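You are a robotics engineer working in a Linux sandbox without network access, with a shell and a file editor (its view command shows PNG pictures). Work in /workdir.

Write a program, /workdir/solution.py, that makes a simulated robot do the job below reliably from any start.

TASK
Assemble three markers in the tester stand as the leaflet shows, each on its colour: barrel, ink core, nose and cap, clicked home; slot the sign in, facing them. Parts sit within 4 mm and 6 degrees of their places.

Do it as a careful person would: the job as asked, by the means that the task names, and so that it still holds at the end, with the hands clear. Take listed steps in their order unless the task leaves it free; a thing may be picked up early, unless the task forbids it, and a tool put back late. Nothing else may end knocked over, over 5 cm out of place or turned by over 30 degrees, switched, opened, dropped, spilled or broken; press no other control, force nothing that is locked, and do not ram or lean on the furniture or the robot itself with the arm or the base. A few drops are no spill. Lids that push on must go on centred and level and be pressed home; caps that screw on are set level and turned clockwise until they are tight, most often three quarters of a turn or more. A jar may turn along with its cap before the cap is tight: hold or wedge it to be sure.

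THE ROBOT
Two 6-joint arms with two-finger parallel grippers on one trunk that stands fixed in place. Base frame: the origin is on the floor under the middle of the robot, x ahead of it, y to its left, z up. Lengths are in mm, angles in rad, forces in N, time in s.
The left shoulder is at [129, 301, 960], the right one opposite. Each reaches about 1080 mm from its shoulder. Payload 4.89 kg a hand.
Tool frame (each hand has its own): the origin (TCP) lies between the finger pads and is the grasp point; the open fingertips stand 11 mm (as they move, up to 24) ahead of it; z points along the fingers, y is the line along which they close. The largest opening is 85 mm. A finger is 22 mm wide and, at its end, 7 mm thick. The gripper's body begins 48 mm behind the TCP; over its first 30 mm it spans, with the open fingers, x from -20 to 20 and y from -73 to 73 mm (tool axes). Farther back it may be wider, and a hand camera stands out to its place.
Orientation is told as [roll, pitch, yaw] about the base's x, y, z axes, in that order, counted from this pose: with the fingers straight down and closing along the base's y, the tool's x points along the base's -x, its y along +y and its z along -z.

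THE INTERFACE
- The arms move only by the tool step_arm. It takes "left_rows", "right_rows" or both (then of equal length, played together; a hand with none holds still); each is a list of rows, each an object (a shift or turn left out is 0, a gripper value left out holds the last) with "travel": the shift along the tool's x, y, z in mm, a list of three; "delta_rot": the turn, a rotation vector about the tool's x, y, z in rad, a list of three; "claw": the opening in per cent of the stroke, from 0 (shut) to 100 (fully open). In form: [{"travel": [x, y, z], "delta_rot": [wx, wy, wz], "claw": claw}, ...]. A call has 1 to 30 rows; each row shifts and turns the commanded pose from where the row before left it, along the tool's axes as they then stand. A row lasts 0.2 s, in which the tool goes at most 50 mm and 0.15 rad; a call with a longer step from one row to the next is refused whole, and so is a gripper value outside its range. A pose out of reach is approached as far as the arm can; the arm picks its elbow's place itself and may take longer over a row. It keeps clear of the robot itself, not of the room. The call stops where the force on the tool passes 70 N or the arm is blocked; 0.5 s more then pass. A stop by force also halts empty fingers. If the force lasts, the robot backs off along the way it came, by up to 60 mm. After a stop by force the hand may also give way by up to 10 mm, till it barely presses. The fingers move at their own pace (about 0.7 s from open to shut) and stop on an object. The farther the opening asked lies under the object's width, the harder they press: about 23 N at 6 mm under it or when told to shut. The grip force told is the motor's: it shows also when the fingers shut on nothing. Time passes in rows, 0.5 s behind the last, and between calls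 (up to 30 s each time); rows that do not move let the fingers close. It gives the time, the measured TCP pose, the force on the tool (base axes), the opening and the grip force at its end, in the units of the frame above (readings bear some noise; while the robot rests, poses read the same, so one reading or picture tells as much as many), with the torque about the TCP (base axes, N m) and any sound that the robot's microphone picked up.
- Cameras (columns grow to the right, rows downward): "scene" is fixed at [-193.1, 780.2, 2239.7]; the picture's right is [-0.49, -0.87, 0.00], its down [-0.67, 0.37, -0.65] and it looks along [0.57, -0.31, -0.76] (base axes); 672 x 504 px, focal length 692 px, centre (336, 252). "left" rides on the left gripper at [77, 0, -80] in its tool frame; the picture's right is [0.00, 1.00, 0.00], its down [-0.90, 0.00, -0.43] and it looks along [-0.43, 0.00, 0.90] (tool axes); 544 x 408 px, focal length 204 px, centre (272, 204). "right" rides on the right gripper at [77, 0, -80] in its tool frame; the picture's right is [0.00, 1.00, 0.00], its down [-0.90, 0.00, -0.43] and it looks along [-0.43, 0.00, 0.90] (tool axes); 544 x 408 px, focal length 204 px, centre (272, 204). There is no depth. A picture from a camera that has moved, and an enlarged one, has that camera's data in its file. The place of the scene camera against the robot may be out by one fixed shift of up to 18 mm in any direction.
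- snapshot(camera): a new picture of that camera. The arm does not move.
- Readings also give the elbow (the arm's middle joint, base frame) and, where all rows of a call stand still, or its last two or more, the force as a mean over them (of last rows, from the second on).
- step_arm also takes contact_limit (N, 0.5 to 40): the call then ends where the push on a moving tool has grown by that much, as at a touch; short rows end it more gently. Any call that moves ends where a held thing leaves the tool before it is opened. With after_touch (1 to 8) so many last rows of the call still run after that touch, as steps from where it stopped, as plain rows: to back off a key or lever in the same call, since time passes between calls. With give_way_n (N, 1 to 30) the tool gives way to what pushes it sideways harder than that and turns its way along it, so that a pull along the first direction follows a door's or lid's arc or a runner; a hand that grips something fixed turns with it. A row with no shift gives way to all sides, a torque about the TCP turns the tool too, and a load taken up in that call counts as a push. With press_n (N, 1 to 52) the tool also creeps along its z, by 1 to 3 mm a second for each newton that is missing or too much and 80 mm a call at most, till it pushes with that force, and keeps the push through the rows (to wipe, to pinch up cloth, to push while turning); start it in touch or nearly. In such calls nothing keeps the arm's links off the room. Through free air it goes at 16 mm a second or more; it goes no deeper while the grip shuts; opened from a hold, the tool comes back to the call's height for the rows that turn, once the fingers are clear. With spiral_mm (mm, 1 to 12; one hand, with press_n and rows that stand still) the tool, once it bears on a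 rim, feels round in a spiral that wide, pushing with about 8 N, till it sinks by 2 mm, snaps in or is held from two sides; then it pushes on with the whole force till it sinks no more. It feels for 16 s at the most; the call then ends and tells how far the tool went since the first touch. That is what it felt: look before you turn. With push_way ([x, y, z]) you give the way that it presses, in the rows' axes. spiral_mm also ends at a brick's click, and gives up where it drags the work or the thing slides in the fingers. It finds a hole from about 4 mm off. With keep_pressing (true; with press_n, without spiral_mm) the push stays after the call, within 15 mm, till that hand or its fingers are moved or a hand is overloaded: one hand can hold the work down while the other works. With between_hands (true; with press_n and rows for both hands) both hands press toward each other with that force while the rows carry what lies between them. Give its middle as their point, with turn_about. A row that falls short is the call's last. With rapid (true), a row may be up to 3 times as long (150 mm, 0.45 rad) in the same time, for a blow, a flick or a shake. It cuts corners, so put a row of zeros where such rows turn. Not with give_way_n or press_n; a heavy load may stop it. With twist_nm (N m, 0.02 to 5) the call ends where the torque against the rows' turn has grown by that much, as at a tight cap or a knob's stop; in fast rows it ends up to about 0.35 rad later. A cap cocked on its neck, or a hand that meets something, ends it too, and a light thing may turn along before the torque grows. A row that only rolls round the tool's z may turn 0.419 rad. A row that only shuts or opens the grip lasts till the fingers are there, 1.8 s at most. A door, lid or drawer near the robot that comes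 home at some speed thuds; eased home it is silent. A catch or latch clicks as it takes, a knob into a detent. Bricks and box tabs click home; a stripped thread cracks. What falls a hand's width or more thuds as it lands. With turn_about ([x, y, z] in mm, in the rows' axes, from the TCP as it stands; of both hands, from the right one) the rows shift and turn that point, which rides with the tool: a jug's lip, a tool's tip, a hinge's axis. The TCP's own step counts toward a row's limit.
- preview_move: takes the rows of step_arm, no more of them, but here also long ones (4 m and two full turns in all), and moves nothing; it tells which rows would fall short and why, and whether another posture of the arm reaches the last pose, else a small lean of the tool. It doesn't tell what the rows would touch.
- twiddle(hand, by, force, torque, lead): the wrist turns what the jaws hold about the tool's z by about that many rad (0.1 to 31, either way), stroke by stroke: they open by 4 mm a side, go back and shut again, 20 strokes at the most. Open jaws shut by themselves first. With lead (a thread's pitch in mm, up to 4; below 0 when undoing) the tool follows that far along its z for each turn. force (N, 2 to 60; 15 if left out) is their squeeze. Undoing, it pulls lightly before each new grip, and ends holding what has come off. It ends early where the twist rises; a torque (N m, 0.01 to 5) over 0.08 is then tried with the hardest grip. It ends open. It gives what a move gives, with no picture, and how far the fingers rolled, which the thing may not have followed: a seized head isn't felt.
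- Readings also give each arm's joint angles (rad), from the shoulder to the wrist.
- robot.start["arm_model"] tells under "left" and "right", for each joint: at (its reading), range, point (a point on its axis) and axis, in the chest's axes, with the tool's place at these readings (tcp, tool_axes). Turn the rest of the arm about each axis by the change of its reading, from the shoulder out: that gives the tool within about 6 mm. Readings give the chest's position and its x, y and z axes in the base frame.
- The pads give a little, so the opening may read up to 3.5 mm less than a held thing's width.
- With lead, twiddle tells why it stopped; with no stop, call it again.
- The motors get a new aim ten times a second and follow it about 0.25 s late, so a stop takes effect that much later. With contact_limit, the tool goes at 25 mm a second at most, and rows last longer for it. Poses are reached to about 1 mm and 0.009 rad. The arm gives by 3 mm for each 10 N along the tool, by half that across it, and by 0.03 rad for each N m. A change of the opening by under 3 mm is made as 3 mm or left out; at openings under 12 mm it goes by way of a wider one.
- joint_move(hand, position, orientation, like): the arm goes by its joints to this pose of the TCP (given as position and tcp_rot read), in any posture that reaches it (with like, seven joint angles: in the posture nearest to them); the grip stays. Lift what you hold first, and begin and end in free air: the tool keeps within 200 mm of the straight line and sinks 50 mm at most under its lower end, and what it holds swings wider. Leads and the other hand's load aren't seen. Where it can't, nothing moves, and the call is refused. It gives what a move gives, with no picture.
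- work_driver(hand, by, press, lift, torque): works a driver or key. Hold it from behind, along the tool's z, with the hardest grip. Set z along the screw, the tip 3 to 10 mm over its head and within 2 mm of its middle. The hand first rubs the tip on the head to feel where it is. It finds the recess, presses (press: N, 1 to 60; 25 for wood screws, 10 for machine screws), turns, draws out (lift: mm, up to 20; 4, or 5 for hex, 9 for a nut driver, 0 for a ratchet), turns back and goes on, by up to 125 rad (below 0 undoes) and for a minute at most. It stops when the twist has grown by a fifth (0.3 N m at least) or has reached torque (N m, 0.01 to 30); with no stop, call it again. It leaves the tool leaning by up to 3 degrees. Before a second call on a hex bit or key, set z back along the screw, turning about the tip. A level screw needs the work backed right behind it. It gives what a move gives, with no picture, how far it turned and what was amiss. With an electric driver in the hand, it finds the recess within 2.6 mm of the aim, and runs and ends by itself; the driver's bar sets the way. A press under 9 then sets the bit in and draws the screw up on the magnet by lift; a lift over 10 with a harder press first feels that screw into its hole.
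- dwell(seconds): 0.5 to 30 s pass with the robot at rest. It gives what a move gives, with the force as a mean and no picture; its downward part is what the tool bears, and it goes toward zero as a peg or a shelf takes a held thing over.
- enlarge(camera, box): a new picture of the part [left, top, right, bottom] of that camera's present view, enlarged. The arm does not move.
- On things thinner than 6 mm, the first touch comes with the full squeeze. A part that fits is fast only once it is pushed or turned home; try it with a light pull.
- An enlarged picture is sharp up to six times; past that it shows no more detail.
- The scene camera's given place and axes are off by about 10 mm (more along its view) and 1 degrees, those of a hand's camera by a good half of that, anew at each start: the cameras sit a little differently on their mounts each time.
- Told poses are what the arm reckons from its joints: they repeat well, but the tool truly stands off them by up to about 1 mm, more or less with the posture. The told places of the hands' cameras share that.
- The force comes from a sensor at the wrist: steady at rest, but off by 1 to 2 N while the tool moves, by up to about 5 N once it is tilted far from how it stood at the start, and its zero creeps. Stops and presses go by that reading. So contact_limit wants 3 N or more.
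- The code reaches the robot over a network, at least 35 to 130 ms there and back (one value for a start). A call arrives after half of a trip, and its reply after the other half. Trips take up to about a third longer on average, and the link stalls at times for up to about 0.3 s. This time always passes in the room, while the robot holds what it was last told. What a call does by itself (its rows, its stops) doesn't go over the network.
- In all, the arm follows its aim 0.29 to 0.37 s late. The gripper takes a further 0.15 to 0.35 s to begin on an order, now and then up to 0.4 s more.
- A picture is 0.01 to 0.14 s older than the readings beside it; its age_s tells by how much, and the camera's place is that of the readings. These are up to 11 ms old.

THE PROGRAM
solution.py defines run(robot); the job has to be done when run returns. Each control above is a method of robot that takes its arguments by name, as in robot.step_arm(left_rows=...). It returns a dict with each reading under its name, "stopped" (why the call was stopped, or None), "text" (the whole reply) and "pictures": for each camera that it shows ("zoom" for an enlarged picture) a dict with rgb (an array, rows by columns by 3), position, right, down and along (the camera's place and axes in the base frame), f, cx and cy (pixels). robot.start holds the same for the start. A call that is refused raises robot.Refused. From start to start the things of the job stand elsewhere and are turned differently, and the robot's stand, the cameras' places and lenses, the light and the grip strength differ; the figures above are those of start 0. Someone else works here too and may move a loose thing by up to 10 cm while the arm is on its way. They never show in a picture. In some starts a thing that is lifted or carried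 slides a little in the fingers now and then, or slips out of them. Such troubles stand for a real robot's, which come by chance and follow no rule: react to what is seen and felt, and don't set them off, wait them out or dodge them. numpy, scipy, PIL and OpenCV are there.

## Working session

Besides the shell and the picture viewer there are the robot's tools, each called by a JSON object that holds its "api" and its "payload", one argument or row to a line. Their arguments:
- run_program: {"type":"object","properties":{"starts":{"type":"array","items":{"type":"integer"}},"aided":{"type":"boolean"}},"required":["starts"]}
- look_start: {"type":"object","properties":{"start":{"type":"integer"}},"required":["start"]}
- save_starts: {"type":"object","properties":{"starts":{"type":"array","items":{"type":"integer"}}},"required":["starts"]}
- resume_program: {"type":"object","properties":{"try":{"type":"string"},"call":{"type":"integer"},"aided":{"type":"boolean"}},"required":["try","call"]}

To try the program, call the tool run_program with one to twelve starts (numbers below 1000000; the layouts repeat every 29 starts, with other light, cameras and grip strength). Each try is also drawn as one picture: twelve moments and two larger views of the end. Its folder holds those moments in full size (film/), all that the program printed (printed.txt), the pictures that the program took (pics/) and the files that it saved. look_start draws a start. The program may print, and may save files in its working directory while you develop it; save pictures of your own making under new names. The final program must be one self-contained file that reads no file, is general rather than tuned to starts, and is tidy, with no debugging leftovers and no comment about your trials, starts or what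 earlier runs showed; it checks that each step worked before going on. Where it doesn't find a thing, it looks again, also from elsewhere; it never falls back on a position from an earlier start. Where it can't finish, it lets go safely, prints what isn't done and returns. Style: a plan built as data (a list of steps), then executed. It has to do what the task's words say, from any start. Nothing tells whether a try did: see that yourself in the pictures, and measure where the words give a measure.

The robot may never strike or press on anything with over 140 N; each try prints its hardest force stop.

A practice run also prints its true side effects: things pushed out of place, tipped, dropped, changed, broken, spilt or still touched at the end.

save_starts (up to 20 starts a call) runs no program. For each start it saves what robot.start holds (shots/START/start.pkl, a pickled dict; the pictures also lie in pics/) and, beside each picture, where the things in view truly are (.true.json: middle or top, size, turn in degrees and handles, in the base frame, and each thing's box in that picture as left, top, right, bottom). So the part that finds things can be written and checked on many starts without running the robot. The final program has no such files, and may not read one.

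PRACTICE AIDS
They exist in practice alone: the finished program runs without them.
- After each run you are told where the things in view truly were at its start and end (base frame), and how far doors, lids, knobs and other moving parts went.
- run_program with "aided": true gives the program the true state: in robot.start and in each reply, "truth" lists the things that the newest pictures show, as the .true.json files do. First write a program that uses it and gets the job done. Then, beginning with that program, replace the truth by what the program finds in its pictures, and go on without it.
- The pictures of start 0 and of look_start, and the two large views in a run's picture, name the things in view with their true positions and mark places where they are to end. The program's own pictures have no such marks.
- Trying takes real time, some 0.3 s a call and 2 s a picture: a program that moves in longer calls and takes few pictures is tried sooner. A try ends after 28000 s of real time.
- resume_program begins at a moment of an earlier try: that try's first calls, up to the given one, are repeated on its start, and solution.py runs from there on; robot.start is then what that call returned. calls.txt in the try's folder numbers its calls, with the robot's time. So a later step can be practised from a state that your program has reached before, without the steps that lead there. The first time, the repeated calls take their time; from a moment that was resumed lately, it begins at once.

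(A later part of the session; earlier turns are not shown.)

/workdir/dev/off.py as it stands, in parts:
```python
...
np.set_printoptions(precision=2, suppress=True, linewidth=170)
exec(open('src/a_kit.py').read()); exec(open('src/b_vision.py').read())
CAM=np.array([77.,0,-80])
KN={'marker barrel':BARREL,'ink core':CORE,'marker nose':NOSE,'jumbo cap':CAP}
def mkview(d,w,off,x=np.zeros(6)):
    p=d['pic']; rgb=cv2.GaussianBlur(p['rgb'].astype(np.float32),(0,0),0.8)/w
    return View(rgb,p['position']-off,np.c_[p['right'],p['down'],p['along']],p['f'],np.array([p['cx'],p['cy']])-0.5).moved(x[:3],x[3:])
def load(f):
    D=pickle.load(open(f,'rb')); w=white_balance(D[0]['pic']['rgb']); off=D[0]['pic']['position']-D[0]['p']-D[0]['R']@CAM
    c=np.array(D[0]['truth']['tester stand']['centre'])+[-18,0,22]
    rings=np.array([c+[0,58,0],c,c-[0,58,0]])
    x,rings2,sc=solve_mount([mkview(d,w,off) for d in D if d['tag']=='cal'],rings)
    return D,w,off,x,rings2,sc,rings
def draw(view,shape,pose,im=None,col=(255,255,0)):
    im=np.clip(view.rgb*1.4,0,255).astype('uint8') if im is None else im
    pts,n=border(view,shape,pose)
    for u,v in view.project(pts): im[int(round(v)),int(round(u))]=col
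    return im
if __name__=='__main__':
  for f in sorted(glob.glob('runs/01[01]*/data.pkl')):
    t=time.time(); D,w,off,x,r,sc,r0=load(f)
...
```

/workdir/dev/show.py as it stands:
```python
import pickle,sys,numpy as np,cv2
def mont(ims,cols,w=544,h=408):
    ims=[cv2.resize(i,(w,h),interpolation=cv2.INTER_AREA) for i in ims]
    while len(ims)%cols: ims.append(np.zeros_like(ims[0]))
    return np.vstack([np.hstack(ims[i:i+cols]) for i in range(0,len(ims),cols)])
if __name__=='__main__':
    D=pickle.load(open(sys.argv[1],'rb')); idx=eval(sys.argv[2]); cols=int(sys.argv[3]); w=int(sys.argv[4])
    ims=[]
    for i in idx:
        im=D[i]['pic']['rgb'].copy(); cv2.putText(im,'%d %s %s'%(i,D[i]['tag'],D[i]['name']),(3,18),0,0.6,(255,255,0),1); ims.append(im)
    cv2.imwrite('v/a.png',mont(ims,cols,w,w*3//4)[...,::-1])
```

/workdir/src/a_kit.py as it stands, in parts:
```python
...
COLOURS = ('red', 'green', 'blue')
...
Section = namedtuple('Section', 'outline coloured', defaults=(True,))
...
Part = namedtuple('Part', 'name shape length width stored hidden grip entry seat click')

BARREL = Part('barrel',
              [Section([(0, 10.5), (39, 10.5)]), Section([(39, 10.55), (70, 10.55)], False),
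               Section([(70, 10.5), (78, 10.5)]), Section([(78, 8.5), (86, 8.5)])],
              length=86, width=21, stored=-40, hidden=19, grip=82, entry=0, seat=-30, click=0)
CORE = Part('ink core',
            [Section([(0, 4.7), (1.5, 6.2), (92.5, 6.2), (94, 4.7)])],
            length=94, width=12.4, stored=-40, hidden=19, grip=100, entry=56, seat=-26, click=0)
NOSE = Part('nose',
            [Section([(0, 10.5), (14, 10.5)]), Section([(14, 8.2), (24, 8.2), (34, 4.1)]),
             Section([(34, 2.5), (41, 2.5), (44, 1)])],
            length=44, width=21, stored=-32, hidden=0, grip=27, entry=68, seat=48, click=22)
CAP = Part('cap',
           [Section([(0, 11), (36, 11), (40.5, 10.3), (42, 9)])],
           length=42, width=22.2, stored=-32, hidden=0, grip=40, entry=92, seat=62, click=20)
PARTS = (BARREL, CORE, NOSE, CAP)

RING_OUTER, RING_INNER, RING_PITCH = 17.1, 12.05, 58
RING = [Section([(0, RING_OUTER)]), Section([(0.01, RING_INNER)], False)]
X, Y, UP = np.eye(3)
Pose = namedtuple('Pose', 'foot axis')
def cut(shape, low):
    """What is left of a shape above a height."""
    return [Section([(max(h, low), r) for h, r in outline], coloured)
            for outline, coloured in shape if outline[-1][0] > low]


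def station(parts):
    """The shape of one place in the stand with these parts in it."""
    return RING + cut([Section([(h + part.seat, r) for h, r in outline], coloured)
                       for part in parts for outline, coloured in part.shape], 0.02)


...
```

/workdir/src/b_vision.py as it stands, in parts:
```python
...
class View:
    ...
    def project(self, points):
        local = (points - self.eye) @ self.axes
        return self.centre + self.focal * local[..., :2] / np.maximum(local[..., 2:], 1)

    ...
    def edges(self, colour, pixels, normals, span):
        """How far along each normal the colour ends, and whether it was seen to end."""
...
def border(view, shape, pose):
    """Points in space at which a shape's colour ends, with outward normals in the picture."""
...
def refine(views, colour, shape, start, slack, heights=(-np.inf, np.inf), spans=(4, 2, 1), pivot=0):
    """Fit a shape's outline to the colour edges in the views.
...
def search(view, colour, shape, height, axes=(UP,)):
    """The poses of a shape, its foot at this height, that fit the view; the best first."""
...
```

```bash
cd /workdir && cat > dev/t3.py <<'E'
exec(open('dev/off.py').read().split("if __name__")[0])
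ims=[]
for f in sys.argv[1:]:
    D,w,off,x,r,sc,r0=load(f); e=r[1]-r0[1]; top=r[1][2]; print(f,e)
    for i,d in enumerate(D):
        if d['tag'] not in('pre','hover') or not d['name']: continue
        col,kind=d['name'].split(' ',1); P=KN[kind]; v=mkview(d,w,off,x); t=d['truth'][d['name']]
        if d['tag']=='pre':
            sh=cut(P.shape,P.hidden); m=search(v,col,sh,top+P.stored)
            if not m: print('none',d['name']); continue
            pose,share=refine([v],col,sh,m[0][1],[5,5,0.3,.003,.003,0],heights=(P.hidden+4 if P.hidden else -1,999),pivot=P.length)
            p2,s2=refine([v],col,sh,m[0][1],[5,5,20,.003,.003,0],heights=(P.hidden+4 if P.hidden else -1,999),pivot=P.length)
            print('%-20s iou %.2f sh %.2f err'%(d['name'],m[0][0],share),pose.foot[:2]-t['centre'][:2]-e[:2],'dzfree %.1f'%(p2.foot[2]-top-P.stored),end=' | ')
            if col=='green': ims.append(draw(v,sh,pose))
            s=D[i+1]
            hold=Pose(s['R'].T@(pose.foot-s['p']),s['R'].T@UP)
        else:
            st=Pose(d['p']+d['R']@hold.foot,d['R']@hold.axis)
            out=[]
            for sl in ([2,2,0.7,.005,.02,0],[10,10,10,.005,.02,0],[10,10,10,.005,.3,0]):
                pose,share=refine([v],col,P.shape,st,sl,pivot=P.grip-15)
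                out.append(str(pose.foot-st.foot)+'%.1f'%np.degrees(pose.axis[0]-st.axis[0]))
            k=PARTS.index(P); S=station(PARTS[:k]); c=r[COLOURS.index(col)]
            pr,sr=refine([v],col,S,Pose(c,UP),[5,5,0,0,0,0],heights=(-1,0.015))
            pt,stt=refine([v],col,S,Pose(c,UP),[5,5,0,0,0,0],heights=(35,999)) if k else (pr,sr)
            print('y %.2f'%(d['R'].T@(pose.foot-d['p']))[1],*out,'sh %.2f'%share,'ring',(pr.foot-c)[:2],'%.2f'%sr,'top',(pt.foot-pr.foot)[:2],'%.2f'%stt)
            if col=='green': ims.append(draw(v,S,pt,draw(v,P.shape,pose),(255,0,255)))
cv2.imwrite('v/a.png',mont(ims[:8],3)[...,::-1])
E
python dev/t3.py runs/010_start1/data.pkl runs/011_start7/data.pkl runs/011_start9/data.pkl
```

```text
runs/010_start1/data.pkl [-1.66  0.24  3.83]
red marker barrel    iou 0.91 sh 0.90 err [ 0.57 -0.09] dzfree -1.1 | y -0.26 [ 1.26 -0.07 -0.76]-0.7 [ 1.82 -0.07 -2.23]-0.3 [ 1.82 -0.07 -2.19]-0.3 sh 0.95 ring [ 0.14 -0.01] 0.93 top [0. 0.] 0.93
green marker barrel  iou 0.85 sh 0.77 err [ 1.01 -0.07] dzfree -4.5 | y -0.13 [ 1.27 -0.25 -0.74]-0.7 [ 1.8  -0.25 -2.21]-0.2 [ 1.8  -0.25 -2.17]-0.2 sh 0.94 ring [ 0.03 -0.09] 0.92 top [0. 0.] 0.92
blue marker barrel   iou 0.86 sh 0.90 err [ 0.85 -0.02] dzfree -2.0 | y -0.70 [ 1.05 -0.2  -0.67]-0.8 [ 1.81 -0.17 -2.68]-0.2 [ 1.81 -0.17 -2.63]-0.3 sh 0.98 ring [-0.32 -0.12] 0.94 top [0. 0.] 0.94
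red ink core         iou 0.92 sh 0.98 err [ 0.66 -0.12] dzfree -1.4 | y -0.55 [ 0.44  0.13 -0.14]-0.2 [ 1.01  0.13 -1.61]0.2 [ 1.46  0.13 -2.87]0.7 sh 0.98 ring [ 0.22 -0.24] 0.64 top [-1.48  0.27] 0.39
green ink core       iou 0.91 sh 1.00 err [0.79 0.19] dzfree -0.9 | y -0.12 [-0.12 -0.06 -0.24]-0.2 [ 0.52 -0.06 -1.89]0.3 [ 0.87 -0.05 -2.92]0.7 sh 0.94 ring [-0.21 -0.18] 0.64 top [-1.7  -0.42] 0.43
blue ink core        iou 0.90 sh 1.00 err [0.47 0.04] dzfree -1.5 | y -0.42 [ 0.48  0.1  -0.17]-0.3 [ 1.14  0.1  -1.84]0.3 [ 1.66  0.1  -3.29]0.8 sh 0.98 ring [-0.57 -0.1 ] 0.65 top [-0.68 -0.32] 0.51
red marker nose      iou 0.94 sh 1.00 err [ 0.81 -0.2 ] dzfree -0.5 | y -0.37 [ 0.66  0.2  -0.46]-0.4 [ 1.17  0.2  -1.27]0.3 [ 1.25  0.19 -1.47]0.6 sh 0.92 ring [ 0.55 -0.19] 0.64 top [ 0.78 -0.34] 0.79
green marker nose    iou 0.91 sh 0.95 err [ 0.98 -0.2 ] dzfree -1.7 | y -0.69 [ 0.52  0.02 -0.39]-0.4 [ 0.97  0.02 -1.11]0.2 [ 1.08  0.01 -1.36]0.6 sh 0.87 ring [ 0.2  -0.32] 0.67 top [-0.54  0.2 ] 0.81
blue marker nose     iou 0.93 sh 0.97 err [ 1.26 -0.12] dzfree -0.3 | y -0.50 [ 0.13 -0.34 -0.56]-0.5 [ 0.63 -0.34 -1.39]0.2 [ 0.71 -0.34 -1.59]0.6 sh 0.95 ring [-0.27 -0.19] 0.74 top [ 0.54 -0.19] 0.72
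red jumbo cap        iou 0.96 sh 1.00 err [ 1.23 -0.54] dzfree -0.3 | y -0.34 [ 0.27  0.54 -0.49]-0.2 [ 0.64  0.53 -1.23]0.5 [ 0.79  0.53 -1.68]1.2 sh 0.99 ring [ 0.25 -0.09] 0.66 top [-0.37  0.01] 0.88
green jumbo cap      iou 0.95 sh 1.00 err [ 0.98 -0.2 ] dzfree -1.4 | y -0.91 [ 0.33 -0.03 -0.42]-0.3 [ 0.76 -0.03 -1.28]0.6 [ 1.02 -0.03 -1.96]1.4 sh 0.90 ring [ 0.08 -0.46] 0.64 top [-0.22  0.18] 0.94
blue jumbo cap       iou 0.95 sh 1.00 err [ 1.29 -0.31] dzfree -0.3 | y -0.16 [ 0.42  0.12 -0.53]-0.3 [ 0.88  0.13 -1.43]0.6 [ 1.04  0.14 -1.91]1.2 sh 0.97 ring [-0.15 -0.08] 0.66 top [-0.26  0.15] 0.96
runs/011_start7/data.pkl [-2.3  -0.33  0.08]
red marker barrel    iou 0.90 sh 0.97 err [ 0.75 -0.36] dzfree -1.2 | y -0.33 [ 0.98 -0.21 -0.11]-0.7 [ 1.64 -0.27 -2.04]-0.3 [ 1.65 -0.27 -2.02]-0.3 sh 0.87 ring [ 0.06 -0.08] 0.88 top [0. 0.] 0.88
green marker barrel  iou 0.80 sh 0.70 err [ 0.75 -0.33] dzfree -4.8 | y -0.17 [ 1.13 -0.62 -0.18]-0.6 [ 1.66 -0.68 -1.84]-0.2 [ 1.66 -0.68 -1.79]-0.2 sh 0.78 ring [ 0.14 -0.18] 0.91 top [0. 0.] 0.91
blue marker barrel   iou 0.86 sh 0.85 err [ 1.05 -0.24] dzfree -1.6 | y -0.79 [ 0.78 -0.25 -0.19]-0.4 [ 1.13 -0.3  -1.24]-0.2 [ 1.13 -0.3  -1.18]-0.2 sh 0.91 ring [ 0.2  -0.16] 0.91 top [0. 0.] 0.91
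red ink core         iou 0.91 sh 0.97 err [ 0.54 -0.18] dzfree -2.5 | y -1.03 [ 0.79 -0.64 -0.22]-0.2 [ 1.57 -0.7  -2.36]0.5 [ 1.76 -0.71 -3.15]0.9 sh 0.96 ring [ 0.19 -1.06] 0.64 top [-1.09  0.77] 0.42
green ink core       iou 0.89 sh 0.98 err [ 0.86 -0.64] dzfree -1.6 | y -0.38 [ 0.52 -0.07 -0.23]-0.2 [ 1.15 -0.11 -1.98]0.4 [ 1.27 -0.11 -2.43]0.6 sh 0.83 ring [ 0.63 -0.71] 0.62 top [-1.95  0.28] 0.44
blue ink core        iou 0.88 sh 0.99 err [ 0.51 -0.57] dzfree -2.6 | y -0.36 [ 0.41  0.27 -0.24]-0.3 [ 0.97  0.24 -1.83]0.2 [ 1.06  0.23 -2.16]0.4 sh 0.83 ring [ 0.87 -0.45] 0.64 top [-1.68  0.31] 0.44
red marker nose      iou 0.93 sh 1.00 err [1.28 0.06] dzfree -0.6 | y -0.39 [-0.01 -0.65 -0.33]-0.6 [ 0.14 -0.66 -0.57]-0.3 [ 0.05 -0.64 -0.27]-1.2 sh 0.88 ring [ 0.2  -0.69] 0.76 top [-0.27 -0.24] 0.95
green marker nose    iou 0.85 sh 0.94 err [0.94 0.06] dzfree -1.4 | y -0.80 [ 0.15 -0.71 -0.42]-0.4 [ 0.43 -0.75 -0.92]0.1 [ 0.47 -0.76 -1.02]0.2 sh 0.85 ring [ 0.46 -0.84] 0.64 top [-1.42 -0.26] 0.90
blue marker nose     iou 0.92 sh 0.95 err [1.14 0.34] dzfree -0.5 | y -0.64 [ 0.15 -2.21 -0.25]-0.5 [ 0.32 -2.22 -0.53]-0.3 [ 0.22 -2.21 -0.25]-0.8 sh 0.89 ring [ 0.69 -0.59] 0.69 top [ 0.02 -0.49] 0.78
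red jumbo cap        iou 0.95 sh 1.00 err [1.  0.3] dzfree -0.3 | y -0.58 [ 0.21 -1.18 -0.38]-0.6 [ 0.47 -1.23 -0.96]0.0 [-0.39 -1.06  1.25]-2.8 sh 0.76 ring [ 0.23 -0.97] 0.53 top [ 0.07 -0.37] 0.86
green jumbo cap      iou 0.96 sh 1.00 err [1.26 0.23] dzfree -1.3 | y -0.39 [ 0.66 -0.99 -0.61]-0.6 [ 0.84 -1.01 -0.87]-0.0 [ 0.79 -1.   -0.73]-0.5 sh 0.79 ring [0. 0.] 0.00 top [ 0.25 -0.79] 0.89
blue jumbo cap       iou 0.95 sh 0.99 err [1.07 0.14] dzfree -0.7 | y -0.28 [ 0.44 -0.29 -0.13]-0.4 [ 0.55 -0.3  -0.37]-0.2 [ 0.06 -0.22  0.86]-1.7 sh 0.80 ring [ 1.1  -0.83] 0.60 top [-0.19 -0.1 ] 0.89
runs/011_start9/data.pkl [-0.87 -0.24  0.34]
red marker barrel    iou 0.92 sh 0.86 err [ 1.05 -0.02] dzfree -0.6 | y -0.55 [ 0.37  0.57 -0.12]-0.5 [ 1.02  0.57 -1.74]-0.1 [ 0.49  0.57 -0.35]-0.5 sh 0.80 ring [-0.34 -0.07] 0.92 top [0. 0.] 0.92
green marker barrel  iou 0.86 sh 0.78 err [0.69 0.03] dzfree -3.9 | y -0.44 [ 1.07  0.25 -0.06]-0.6 [ 1.64  0.23 -1.5 ]-0.2 [ 1.61  0.23 -1.39]-0.2 sh 0.86 ring [-0.07  0.18] 0.93 top [0. 0.] 0.93
blue marker barrel   iou 0.87 sh 0.94 err [0.94 0.12] dzfree -1.7 | y -0.46 [ 0.67 -0.19 -0.16]-0.5 [ 0.99 -0.18 -1.01]-0.2 [ 0.97 -0.18 -0.91]-0.3 sh 0.89 ring [ 0.13 -0.01] 0.92 top [0. 0.] 0.92
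red ink core         iou 0.92 sh 0.97 err [0.86 0.07] dzfree -2.0 | y -0.51 [ 0.26  0.25 -0.22]-0.1 [ 1.04  0.27 -2.13]0.6 [ 1.36  0.26 -3.2 ]1.2 sh 0.97 ring [-0.38  0.22] 0.64 top [-0.74  0.79] 0.41
green ink core       iou 0.91 sh 0.98 err [ 0.78 -0.01] dzfree -1.4 | y -0.28 [ 0.69  0.44 -0.2 ]-0.1 [ 1.63  0.46 -2.53]0.8 [ 1.87  0.47 -3.4 ]1.2 sh 0.92 ring [0.06 0.17] 0.64 top [-0.68 -0.4 ] 0.36
blue ink core        iou 0.90 sh 0.99 err [ 1.06 -0.03] dzfree -1.8 | y -0.54 [ 0.03  0.22 -0.23]-0.0 [ 0.82  0.23 -2.19]0.7 [ 1.24  0.23 -3.53]1.4 sh 0.98 ring [0.15 0.04] 0.66 top [-1.04 -0.24] 0.48
red marker nose      iou 0.94 sh 1.00 err [0.73 0.16] dzfree -0.2 | y 0.16 [ 0.71  0.81 -0.5 ]-0.4 [ 1.13  0.79 -1.16]0.2 [ 1.25  0.79 -1.43]0.8 sh 0.83 ring [-0.15  0.11] 0.62 top [-0.29  0.31] 0.78
green marker nose    iou 0.91 sh 0.94 err [0.98 0.07] dzfree -1.5 | y 0.25 [ 0.29  1.46 -0.41]-0.3 [ 0.63  1.45 -0.95]0.2 [ 0.75  1.46 -1.22]0.8 sh 0.82 ring [-0.11  0.19] 0.68 top [ 1.16 -0.01] 0.88
blue marker nose     iou 0.93 sh 0.97 err [0.78 0.19] dzfree -0.0 | y 0.14 [ 0.21  0.73 -0.33]-0.1 [ 0.45  0.73 -0.72]0.2 [ 0.56  0.73 -0.97]0.7 sh 0.85 ring [ 0.1  -0.03] 0.77 top [ 0.7  -0.32] 0.87
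red jumbo cap        iou 0.96 sh 1.00 err [0.93 0.19] dzfree 0.2 | y -0.02 [ 0.16  0.51 -0.56]-0.4 [ 0.46  0.52 -1.13]0.3 [ 0.59  0.53 -1.48]0.9 sh 0.88 ring [-0.17  0.17] 0.66 top [-0.48  0.04] 0.90
green jumbo cap      iou 0.95 sh 1.00 err [0.73 0.2 ] dzfree -1.4 | y 0.31 [ 0.54  0.04 -0.25]-0.1 [ 0.74  0.06 -0.64]0.3 [ 0.92  0.06 -1.1 ]1.0 sh 0.89 ring [0.16 0.21] 0.64 top [0.24 0.04] 0.94
blue jumbo cap       iou 0.96 sh 1.00 err [0.81 0.19] dzfree -0.2 | y -0.04 [ 0.37  0.19 -0.48]-0.3 [ 0.62  0.2  -0.97]0.3 [ 0.7   0.21 -1.2 ]0.6 sh 0.91 ring [0.26 0.11] 0.65 top [ 0.49 -0.11] 0.98
```

View /workdir/v/a.png

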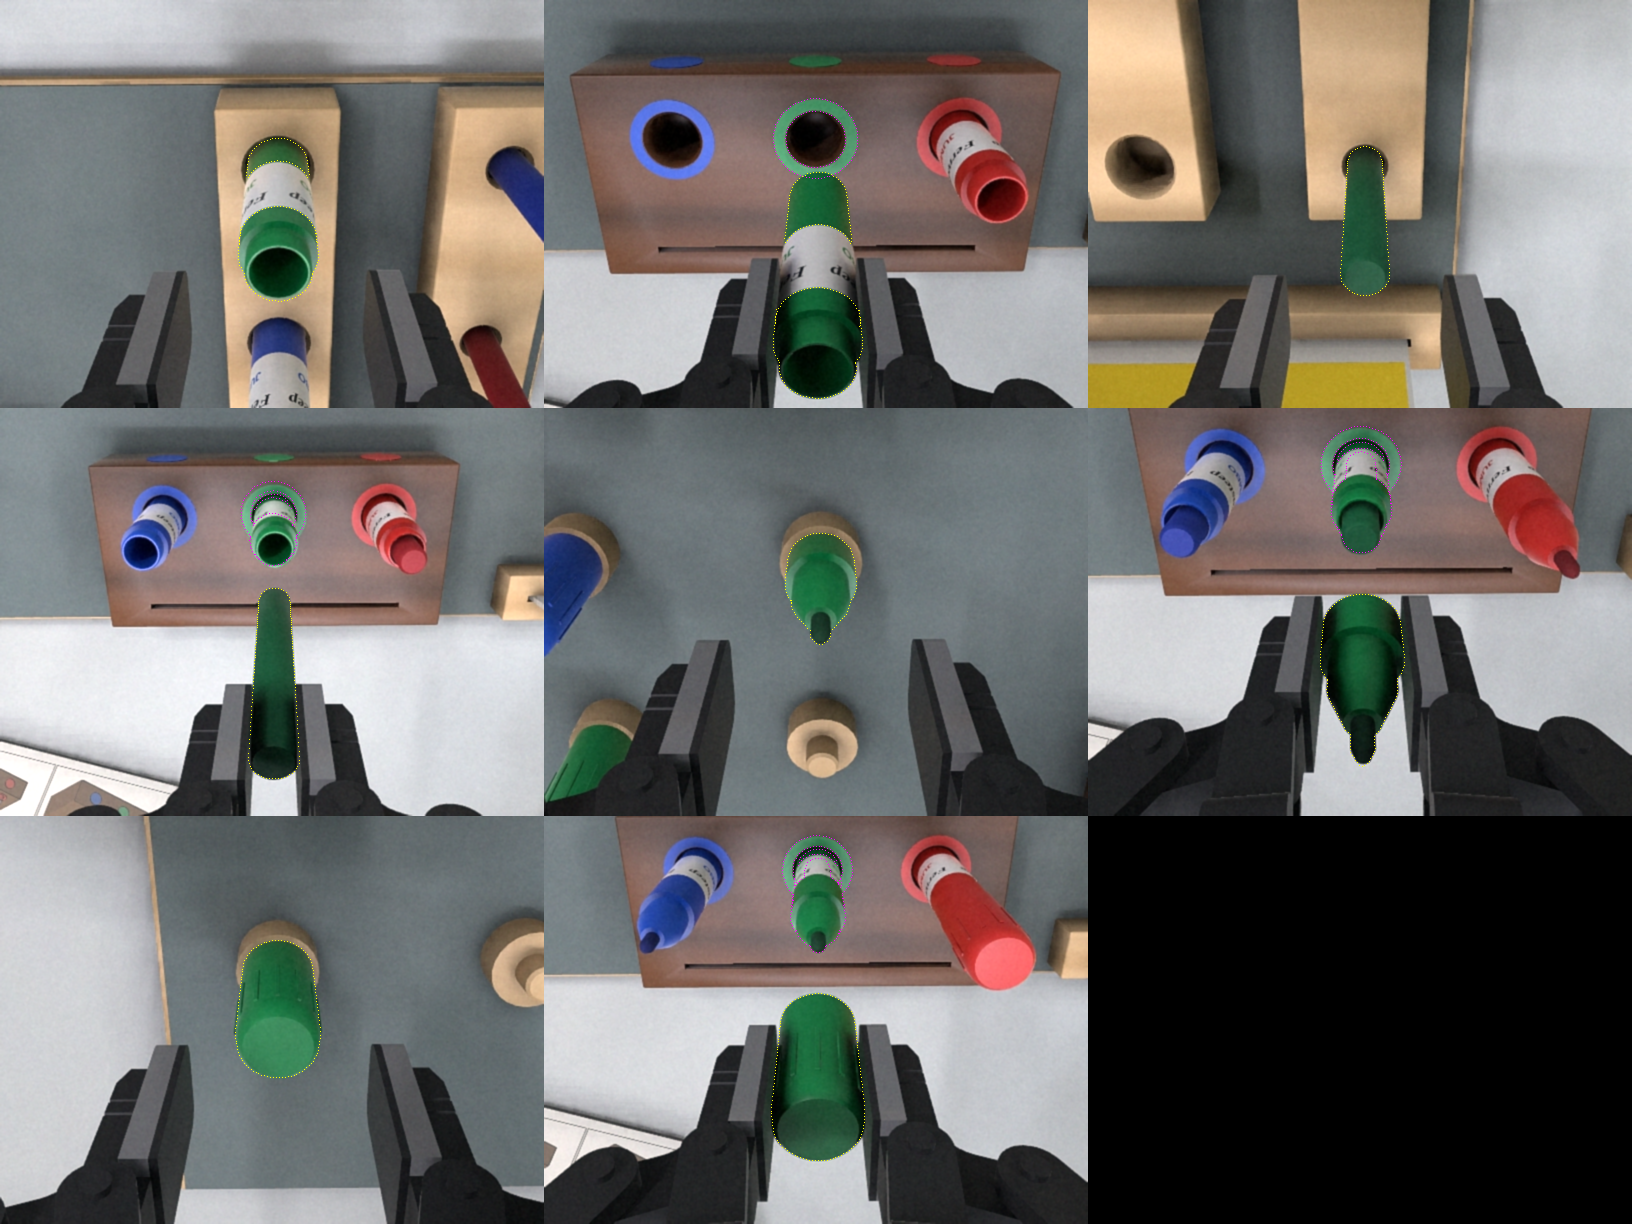

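```bash
cd /workdir && cat > dev/t4.py <<'E'
exec(open('dev/off.py').read().split("if __name__")[0])
ims=[]
D,w,off,x,r,sc,r0=load('runs/010_start1/data.pkl'); top=r[1][2]
def big(v,items,c,half=70,k=6):
    u0,v0=np.int32(v.project(c))-half; u0=max(u0,0); v0=int(np.clip(v0,0,408-2*half))
    im=cv2.resize(np.clip(v.rgb[v0:v0+2*half,u0:u0+2*half]*1.8,0,255).astype('uint8'),None,fx=k,fy=k,interpolation=cv2.INTER_CUBIC)
    for sh,pose in items:
        pts,n=border(v,sh,pose)
        for u,vv in (v.project(pts)-[u0,v0]+0.5)*k-0.5: cv2.circle(im,(int(u),int(vv)),1,(255,255,0),-1)
    return im
for i,d in enumerate(D):
    if d['tag'] not in('pre','hover') or not d['name'].startswith('blue'): continue
    col,kind=d['name'].split(' ',1); P=KN[kind]; v=mkview(d,w,off,x)
    if d['tag']=='pre':
        sh=cut(P.shape,P.hidden); m=search(v,col,sh,top+P.stored)
        pose,share=refine([v],col,sh,m[0][1],[5,5,0.3,.003,.003,0],heights=(P.hidden+4 if P.hidden else -1,999),pivot=P.length)
        s=D[i+1]; hold=Pose(s['R'].T@(pose.foot-s['p']),s['R'].T@UP)
        if P is BARREL: ims.append(big(v,[(sh,pose)],pose.foot+UP*70))
    else:
        st=Pose(d['p']+d['R']@hold.foot,d['R']@hold.axis)
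        pose,share=refine([v],col,P.shape,st,[2,2,0.3,.002,.002,0],pivot=P.grip-15)
        if P in(BARREL,CORE): ims.append(big(v,[(P.shape,pose)],pose.foot+UP*10))
        if P is BARREL: ims.append(big(v,[(P.shape,pose)],pose.foot+UP*78))
        if P is NOSE: ims.append(big(v,[(P.shape,pose)],pose.foot+UP*24,105,4))
        if P is CORE: c=r[2]; S=station(PARTS[:1]); pr,sr=refine([v],col,S,Pose(c,UP),[5,5,0,0,0,0],heights=(-1,0.015)); ims.append(big(v,[(S,pr)],c+UP*25))
cv2.imwrite('v/a.png',mont(ims,3,640,640)[...,::-1])
E
python dev/t4.py
```

```text
(no output)
```

View /workdir/v/a.png

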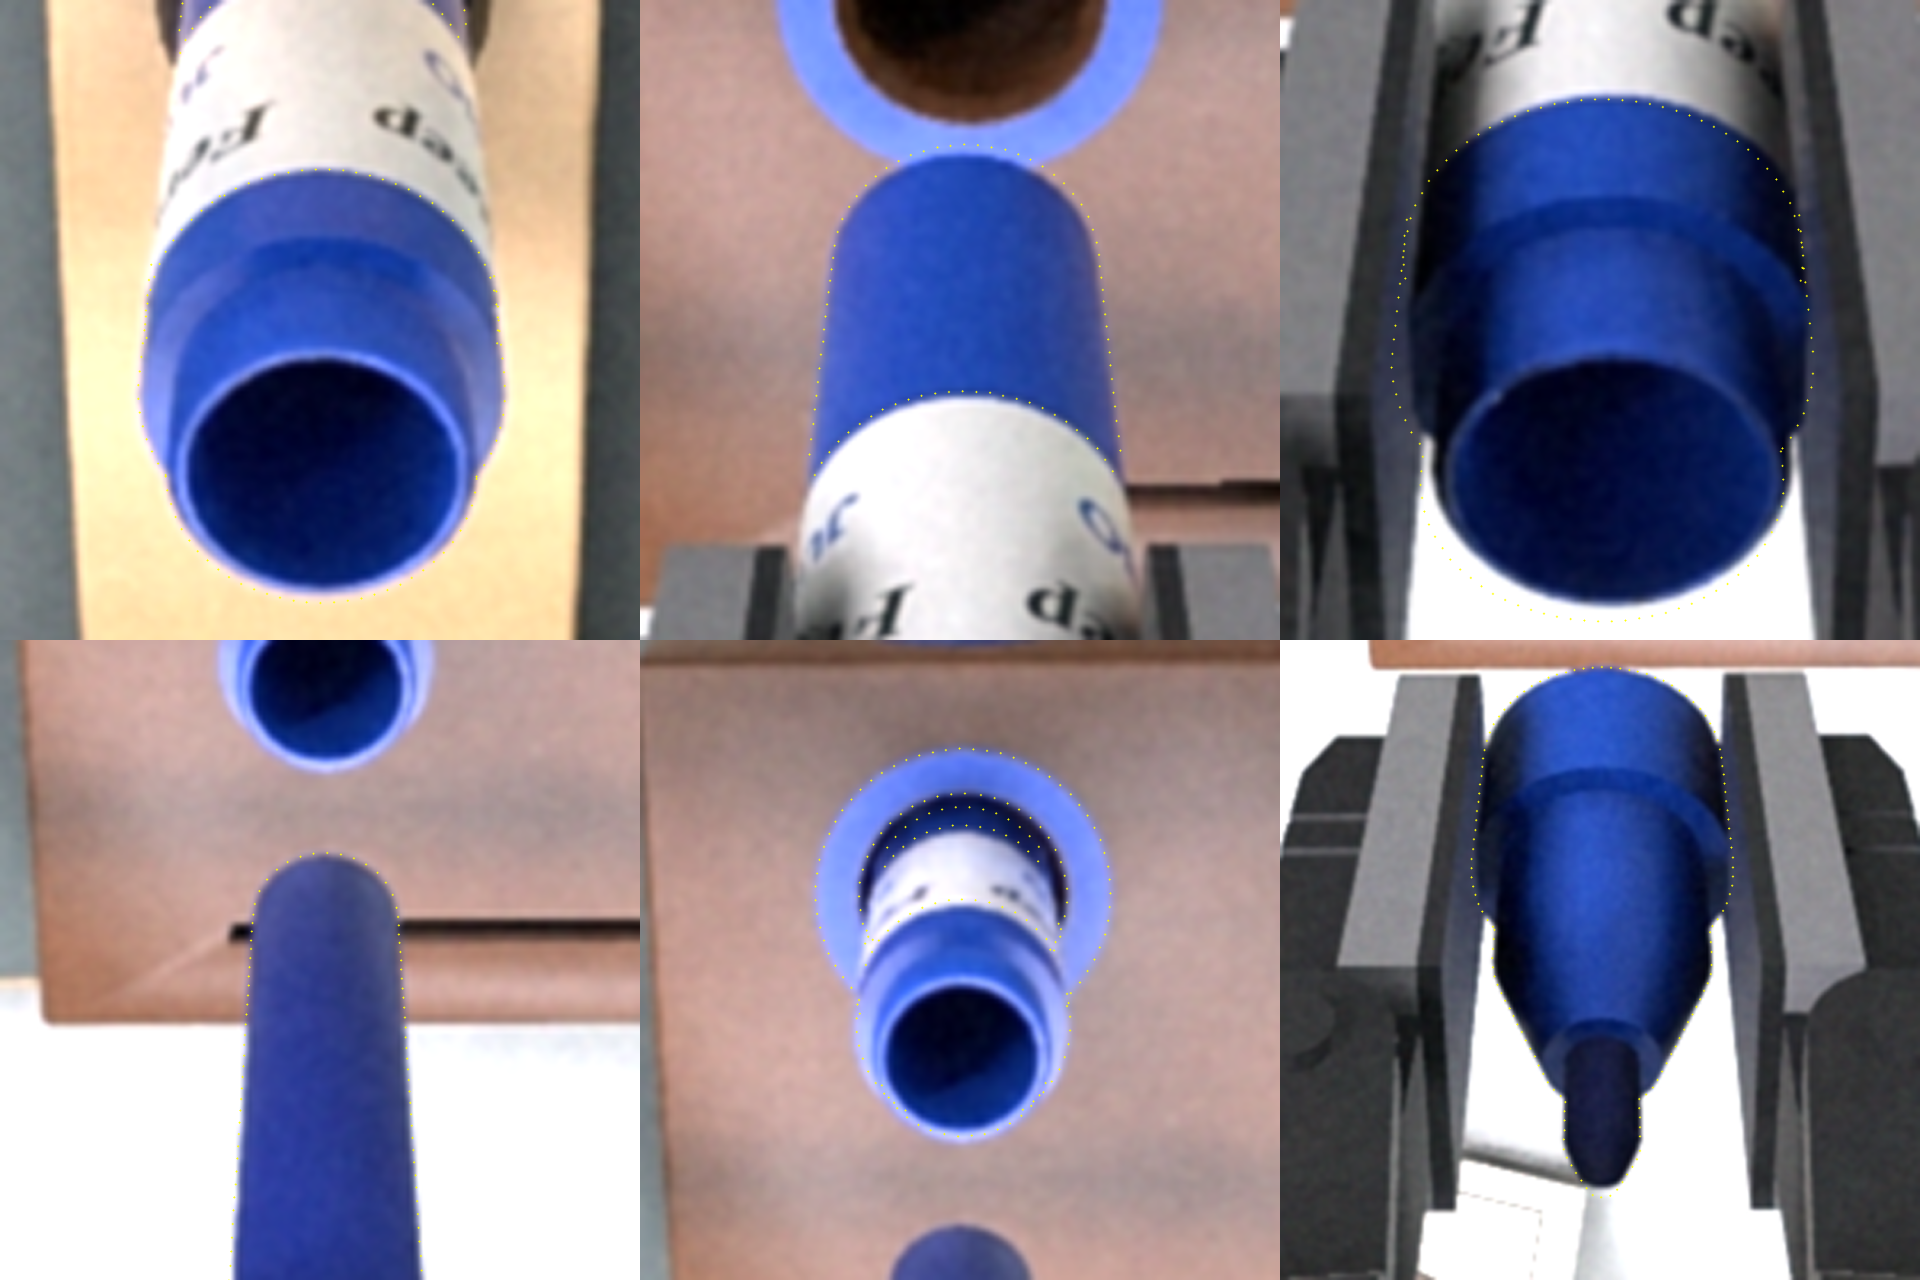

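```bash
cd /workdir && cat > dev/t5.py <<'E'
exec(open('dev/off.py').read().split("if __name__")[0])
SH={
'barrel':(lambda q:[Section([(0,q[0]-q[1]),(q[1],q[0]),(q[2],q[0])]),Section([(q[2],q[7]),(q[3],q[7])],False),Section([(q[3],q[0]),(q[4],q[0])]),Section([(q[4],q[5]),(86-q[6],q[5]),(86,q[5]-q[6])])],[10.5,1.0,39,70,78,8.5,0.8,10.55]),
'ink core':(lambda q:[Section([(0,q[0]-q[1]),(q[1],q[0]),(94-q[2],q[0]),(94,q[0]-q[2])])],[6.2,1.5,1.5]),
'nose':(lambda q:[Section([(0,q[0]),(q[1],q[0])]),Section([(q[1],q[2]),(q[3],q[2]),(34,q[4])]),Section([(34,q[5]),(41,q[5]),(q[6],1)])],[10.5,14,8.2,24,4.1,2.5,44]),
'cap':(lambda q:[Section([(0,q[0]),(36,q[1]),(40.5,q[2]),(42,q[3])])],[11,11,10.3,9]),
}
sets=[load(f) for f in sorted(glob.glob('runs/01[01]*/data.pkl'))]
for P in PARTS:
  mk,q=SH[P.name]; q=np.array(q,float); dz=0
  for it in range(2):
    obs=[]; n=0; x0=[]
    for D,w,off,x,r,sc,r0 in sets:
        top=r[1][2]
        for i,d in enumerate(D):
            if d['tag']!='pre' or KN[d['name'].split(' ',1)[1]] is not P or i+2>=len(D) or D[i+2]['tag']!='hover': continue
            col=d['name'].split()[0]; v=mkview(d,w,off,x); full=mk(q); sh=cut(full,P.hidden); m=search(v,col,sh,top+P.stored+dz)
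            lo=P.hidden+4 if P.hidden else -1
            pose,share=refine([v],col,sh,m[0][1],[5,5,3,.003,.003,0],heights=(lo,999),pivot=P.length)
            s,h=D[i+1],D[i+2]; M=h['R']@s['R'].T
            st=Pose(h['p']+M@(pose.foot-s['p']),M@UP); v2=mkview(h,w,off,x)
            p2,_=refine([v2],col,full,st,[10,10,10,.005,.02,0],pivot=P.grip-15)
            for k,(vv,pp,ss,l) in enumerate([(v,pose,sh,lo),(v2,p2,full,-1)]):
                pts,nr=border(vv,ss,pp); hh=(pts-pp.foot)@pp.axis; px=vv.project(pts); o,seen=vv.edges(col,px,nr,4); kp=seen&(hh>=l)
                rays=np.c_[(px+o[:,None]*nr-vv.centre)/vv.focal,np.ones(len(px))]@vv.axes.T; eye=vv.eye
                if k: rays=rays@M; eye=s['p']+M.T@(eye-h['p'])
                # section of each point
                ds=[]
                for sec in full:
                    ol=np.array(sec.outline); H=np.linspace(ol[0,0],ol[-1,0],40); R=np.interp(H,*ol.T)
                    rr=pts-pp.foot-hh[:,None]*pp.axis
                    dd=(px[:,None]*0).sum(-1)
                    ry=np.c_[(px-vv.centre)/vv.focal,np.ones(len(px))]@vv.axes.T
                    t=(H[None]-(vv.eye-pp.foot)@pp.axis)/(ry@pp.axis)[:,None]
                    Q=vv.eye-pp.foot+t[...,None]*ry[:,None]-H[None,:,None]*pp.axis
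                    ds.append(np.abs((np.linalg.norm(Q,axis=2)-R).min(1))+((hh<ol[0,0]-.1)|(hh>ol[-1,0]+.1))*9-0.001*ol[0,0])
                obs.append((n,k,eye-[0,0,top+P.stored],rays[kp][::2],np.argmin(ds,0)[kp][::2]))
            x0+= [pose.foot[0],pose.foot[1],0]; n+=1
    def res(z):
        full=mk(z[:len(q)]); dz=z[len(q)]; xy=z[len(q)+2:].reshape(-1,3); out=[]
        prof=[]
        for sec in full:
            ol=np.array(sec.outline); H=np.concatenate([np.linspace(a,b,12) for a,b in zip(ol[:-1,0],ol[1:,0])]); R=np.concatenate([np.linspace(a,b,12) for a,b in zip(ol[:-1,1],ol[1:,1])]); prof.append((ol,H,R))
        for n,k,eye,rays,sec in obs:
            e=eye-[xy[n,0]+k*z[len(q)+1],xy[n,1]+k*xy[n,2],dz]; o=np.zeros(len(rays))
            for j,(ol,H,R) in enumerate(prof):
                ry=rays[sec==j]; u=ry[:,:2]/ry[:,2:]; b=e[:2]-u*e[2]; un=np.linalg.norm(u,axis=1); best=np.full(len(ry),99.)
                for (h0,r0),(h1,r1) in zip(ol[:-1],ol[1:]):
                    sl=(r1-r0)/max(h1-h0,1e-3); hc=-(b*u).sum(1)/un**2; dm=np.linalg.norm(b+u*hc[:,None],axis=1)
                    hs=np.clip(hc+np.where(np.abs(sl)<un*0.999,sl*dm/un/np.sqrt(np.maximum(un**2-sl**2,1e-9)),np.sign(sl)*999),h0,h1)
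                    best=np.minimum(best,np.linalg.norm(b+u*hs[:,None],axis=1)-(r0+sl*(hs-h0)))
                o[sec==j]=best
            out.append(o)
        return np.concatenate(out+[(z[:len(q)]-q)*0.3,z[len(q)+1:len(q)+2]*100])
    f=least_squares(res,np.r_[q,dz,0,x0],loss='cauchy',f_scale=0.2,max_nfev=15)
    print(P.name,n,f.x[:len(q)+2],'mad %.3f'%np.median(np.abs(f.fun)),flush=True); q=f.x[:len(q)]; dz=f.x[len(q)]
E
python dev/t5.py
```

```text
barrel 27 [10.45  1.58 39.43 69.65 77.51  8.55  1.3  10.48  0.4   0.02] mad 0.117
barrel 27 [10.44  1.61 39.41 69.58 77.43  8.54  1.4  10.47  0.63  0.  ] mad 0.112
ink core 21 [ 6.09  1.54  1.5  -0.31  0.  ] mad 0.079
ink core 21 [ 6.08  1.58  1.55 -0.14  0.  ] mad 0.078
nose 21 [10.44 14.06  8.15 24.09  4.19  2.47 43.71 -0.69  0.  ] mad 0.099
nose 21 [10.44 14.09  8.16 24.08  4.2   2.46 43.77 -0.71  0.  ] mad 0.096
cap 21 [10.85 10.92 10.37  9.1  -0.62  0.  ] mad 0.099
cap 21 [10.85 10.9  10.37  9.11 -0.64  0.  ] mad 0.097
```

```bash
cd /workdir && sed -i 's/q=np.array(q,float); dz=0/q=np.array(q,float); dz=-0.5/; s/z\[len(q)+1:len(q)+2\]\*100\]/z[len(q)+1:len(q)+2]*100,(z[len(q):len(q)+1]+0.5)*1,]/; s/full=mk(z\[:len(q)\]); dz=z\[len(q)\]/full=mk(z[:len(q)]); dz=-0.5/' dev/t5.py && sed -i 's/(86-q\[6\],q\[5\]),(86,q\[5\]-q\[6\])\])\],\[10.5,1.0,39,70,78,8.5,0.8,10.55\]/(q[8]-q[6],q[5]),(q[8],q[5]-q[6])])],[10.5,1.5,39.5,70,78,8.5,1.0,10.5,86]/' dev/t5.py && python dev/t5.py
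```

```text
barrel 27 [10.45  2.5  40.35 70.57 78.46  8.53  0.97 10.48 86.6  -0.5   0.02] mad 0.116
barrel 27 [10.44  2.75 40.53 70.71 78.51  8.54  1.1  10.47 86.81 -0.5   0.  ] mad 0.116
ink core 21 [ 6.09  1.79  1.27 -0.5   0.  ] mad 0.079
ink core 21 [ 6.09  1.91  1.21 -0.5   0.  ] mad 0.079
nose 21 [10.43 14.01  8.14 24.05  4.14  2.46 43.62 -0.5   0.  ] mad 0.100
nose 21 [10.43 14.01  8.14 24.03  4.15  2.45 43.66 -0.5   0.  ] mad 0.101
cap 21 [10.84 10.91 10.34  9.05 -0.5   0.  ] mad 0.098
cap 21 [10.84 10.9  10.35  9.06 -0.5   0.  ] mad 0.099
```

```bash
cd /workdir && python - <<'E'
s=open('src/a_kit.py').read()
a=s.index("BARREL = Part"); b=s.index("PARTS = (")
s=s[:a]+'''BARREL = Part('barrel',
              [Section([(0, 8.9), (1.6, 10.45), (39.4, 10.45)]),
               Section([(39.4, 10.47), (69.6, 10.47)], coloured=False),
               Section([(69.6, 10.45), (77.5, 10.45)]),
               Section([(77.5, 8.55), (84.7, 8.55), (86, 7.25)])],
              length=86, width=21, stored=-39.6, hidden=19, grip=82, entry=0, seat=-30, click=0)
CORE = Part('ink core',
            [Section([(0, 4.55), (1.55, 6.1), (92.45, 6.1), (94, 4.55)])],
            length=94, width=12.4, stored=-40.2, hidden=19, grip=100, entry=56, seat=-26, click=0)
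NOSE = Part('nose',
            [Section([(0, 10.45), (14, 10.45)]), Section([(14, 8.15), (24, 8.15), (34, 4.2)]),
             Section([(34, 2.45), (41, 2.45), (43.7, 1)])],
            length=44, width=21, stored=-32.6, hidden=0, grip=27, entry=68, seat=48, click=22)
CAP = Part('cap',
           [Section([(0, 10.85), (36, 10.9), (40.5, 10.35), (42, 9.1)])],
           length=42, width=22.2, stored=-32.6, hidden=0, grip=40, entry=92, seat=62, click=20)
'''+s[b:]
open('src/a_kit.py','w').write(s)
E
python dev/t3.py runs/010_start1/data.pkl runs/011_start2/data.pkl | cut -c1-200
```

```text
runs/010_start1/data.pkl [-1.66  0.24  3.83]
red marker barrel    iou 0.92 sh 0.95 err [ 0.46 -0.1 ] dzfree 1.1 | y -0.26 [ 0.09 -0.06 -0.1 ]-0.1 [ 0.15 -0.06 -0.27]-0.1 [ 0.15 -0.06 -0.26]-0.1 sh 0.94 ring [ 0.14 -0.01] 0.93 top [0. 0.] 0.93
green marker barrel  iou 0.86 sh 0.88 err [ 0.86 -0.07] dzfree -1.2 | y -0.12 [ 0.14 -0.24 -0.02]-0.0 [ 0.16 -0.25 -0.09]-0.0 [ 0.16 -0.25 -0.09]-0.0 sh 0.90 ring [ 0.03 -0.09] 0.92 top [0. 0.] 0.92
blue marker barrel   iou 0.89 sh 0.98 err [ 0.78 -0.03] dzfree -0.1 | y -0.72 [-0.06 -0.18 -0.2 ]-0.2 [ 0.05 -0.19 -0.5 ]-0.1 [ 0.05 -0.19 -0.49]-0.1 sh 0.95 ring [-0.32 -0.12] 0.94 top [0. 0.] 0.94
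red ink core         iou 0.94 sh 0.97 err [ 0.85 -0.12] dzfree 0.9 | y -0.54 [0.05 0.13 0.  ]-0.0 [ 0.09  0.14 -0.08]-0.0 [ 0.21  0.14 -0.4 ]0.1 sh 0.97 ring [ 0.22 -0.24] 0.63 top [-1.03 -0.75] 0.48
green ink core       iou 0.92 sh 0.99 err [0.97 0.2 ] dzfree 1.4 | y -0.12 [-0.52 -0.06 -0.05]-0.0 [-0.4  -0.06 -0.33]0.1 [-0.16 -0.06 -0.99]0.3 sh 0.94 ring [-0.22 -0.18] 0.65 top [-1.3  0.3] 0.53
blue ink core        iou 0.92 sh 0.99 err [0.65 0.05] dzfree 0.8 | y -0.41 [ 0.09  0.1  -0.02]-0.1 [ 0.23  0.1  -0.35]0.0 [ 0.59  0.1  -1.31]0.4 sh 0.98 ring [-0.57 -0.1 ] 0.67 top [-0.14 -0.45] 0.59
red marker nose      iou 0.94 sh 1.00 err [ 1.04 -0.2 ] dzfree 0.6 | y -0.37 [ 0.52  0.2  -0.19]-0.1 [ 0.7   0.2  -0.47]0.1 [ 0.75  0.19 -0.57]0.3 sh 0.92 ring [ 0.55 -0.19] 0.64 top [ 0.74 -0.33] 0.7
green marker nose    iou 0.92 sh 0.95 err [ 1.2 -0.2] dzfree -0.5 | y -0.69 [ 0.41  0.01 -0.11]-0.1 [ 0.55  0.   -0.33]0.1 [ 0.6   0.01 -0.44]0.3 sh 0.87 ring [ 0.2  -0.32] 0.66 top [-0.48  0.19] 0.77
blue marker nose     iou 0.94 sh 0.98 err [ 1.49 -0.13] dzfree 0.9 | y -0.50 [-0.04 -0.33 -0.26]-0.2 [ 0.17 -0.33 -0.59]0.1 [ 0.2  -0.33 -0.67]0.2 sh 0.96 ring [-0.27 -0.19] 0.75 top [ 0.62 -0.18] 0.7
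red jumbo cap        iou 0.96 sh 0.99 err [ 1.37 -0.55] dzfree 0.7 | y -0.34 [-0.02  0.54 -0.14]0.1 [ 0.05  0.54 -0.28]0.2 [ 0.1   0.54 -0.44]0.5 sh 0.98 ring [ 0.25 -0.09] 0.65 top [-0.35 -0.  ] 0.89
green jumbo cap      iou 0.95 sh 0.98 err [ 1.12 -0.2 ] dzfree -0.3 | y -0.90 [ 0.1  -0.03 -0.14]0.1 [ 0.2  -0.03 -0.33]0.3 [ 0.3  -0.03 -0.62]0.7 sh 0.90 ring [ 0.08 -0.46] 0.64 top [-0.21  0.18] 0.9
blue jumbo cap       iou 0.95 sh 0.99 err [ 1.4 -0.3] dzfree 0.8 | y -0.16 [ 0.19  0.13 -0.22]0.0 [ 0.3   0.13 -0.44]0.2 [ 0.34  0.13 -0.57]0.4 sh 0.97 ring [-0.15 -0.08] 0.65 top [-0.2   0.14] 0.97
runs/011_start2/data.pkl [0.38 0.14 1.21]
red marker barrel    iou 0.92 sh 0.93 err [ 0.89 -0.11] dzfree 1.4 | y -0.09 [-0.2   0.07  0.02]0.0 [-0.22  0.07  0.09]0.0 [-0.22  0.07  0.09]0.0 sh 0.95 ring [-0.02 -0.04] 0.90 top [0. 0.] 0.90
green marker barrel  iou 0.83 sh 0.81 err [ 0.83 -0.12] dzfree -1.6 | y -0.61 [ 0.07 -0.43 -0.11]-0.0 [ 0.09 -0.43 -0.24]0.0 [ 0.09 -0.43 -0.25]0.0 sh 0.87 ring [-0.08 -0.25] 0.91 top [0. 0.] 0.91
blue marker barrel   iou 0.88 sh 0.96 err [ 0.79 -0.17] dzfree -0.4 | y 0.12 [ 0.14 -0.05 -0.01]-0.1 [ 0.16 -0.05 -0.08]-0.0 [ 0.16 -0.05 -0.07]-0.1 sh 0.93 ring [ 0.04 -0.05] 0.91 top [0. 0.] 0.91
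red ink core         iou 0.94 sh 0.98 err [ 1.12 -0.27] dzfree 1.1 | y 0.15 [-0.    0.78  0.09]0.2 [-0.15  0.79  0.49]0.1 [ 0.08  0.77 -0.22]0.3 sh 0.98 ring [-0.23  0.12] 0.68 top [-0.64 -1.15] 0.53
green ink core       iou 0.92 sh 0.96 err [ 1.14 -0.04] dzfree 1.3 | y 0.21 [-0.49  0.11 -0.03]0.0 [-0.51  0.11 -0.01]0.0 [-0.51  0.11 -0.03]0.0 sh 0.85 ring [-0.06  0.23] 0.67 top [-0.38 -0.54] 0.55
blue ink core        iou 0.92 sh 0.98 err [ 1.02 -0.08] dzfree 1.2 | y 0.12 [ 0.36 -0.13  0.2 ]0.3 [ 0.08 -0.12  1.02]0.1 [ 0.24 -0.14  0.55]0.2 sh 0.93 ring [0.07 0.18] 0.66 top [-0.07 -0.16] 0.53
red marker nose      iou 0.94 sh 0.99 err [ 1.29 -0.12] dzfree 1.2 | y 0.13 [-0.44  0.78  0.09]0.4 [-0.63  0.8   0.39]0.2 [-0.54  0.8   0.14]0.5 sh 0.89 ring [-0.08  0.11] 0.72 top [ 0.22 -0.62] 0.77
green marker nose    iou 0.88 sh 0.91 err [ 1.16 -0.12] dzfree 0.8 | y 0.16 [-0.16  0.48  0.02]0.2 [-0.18  0.49  0.06]0.1 [-0.06  0.49 -0.23]0.4 sh 0.82 ring [ 0.14 -0.05] 0.73 top [0.34 0.64] 0.87
blue marker nose     iou 0.92 sh 0.96 err [0.93 0.03] dzfree 1.5 | y 0.08 [0.18 0.47 0.2 ]0.4 [-0.    0.48  0.55]0.2 [0.14 0.46 0.21]0.5 sh 0.89 ring [ 0.16 -0.07] 0.77 top [0.57 0.43] 0.76
red jumbo cap        iou 0.97 sh 0.98 err [1.28 0.01] dzfree 1.2 | y -0.03 [-0.51 -0.59  0.2 ]0.4 [-0.67 -0.57  0.58]0.1 [-1.98 -0.41  3.96]-3.0 sh 0.80 ring [ 0.11 -0.03] 0.65 top [ 0.12 -0.48] 0.84
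green jumbo cap      iou 0.96 sh 0.98 err [0.99 0.03] dzfree 0.2 | y 0.04 [0.2  0.46 0.06]0.1 [0.18 0.46 0.1 ]0.1 [ 0.24  0.46 -0.05]0.3 sh 0.83 ring [ 0.29 -0.02] 0.68 top [0.06 0.07] 0.95
blue jumbo cap       iou 0.96 sh 0.99 err [0.86 0.06] dzfree 1.1 | y -0.34 [-0.62 -0.17 -0.02]0.1 [-0.64 -0.17  0.02]0.1 [-0.67 -0.17  0.11]-0.0 sh 0.78 ring [ 0.09 -0.15] 0.68 top [-0.03  0.01] 0.94
```

```bash
cd /workdir && python dev/show.py runs/011_start9/data.pkl "[72,73,75,76,77,78,79,80]" 3 544; python dev/show.py runs/010_start1/data.pkl "range(71,78)" 3 544 && cp v/a.png v/b.png; python dev/show.py runs/011_start9/data.pkl "[72,73,75,76,77,78,79,80]" 3 544
```

```text
(no output)
```

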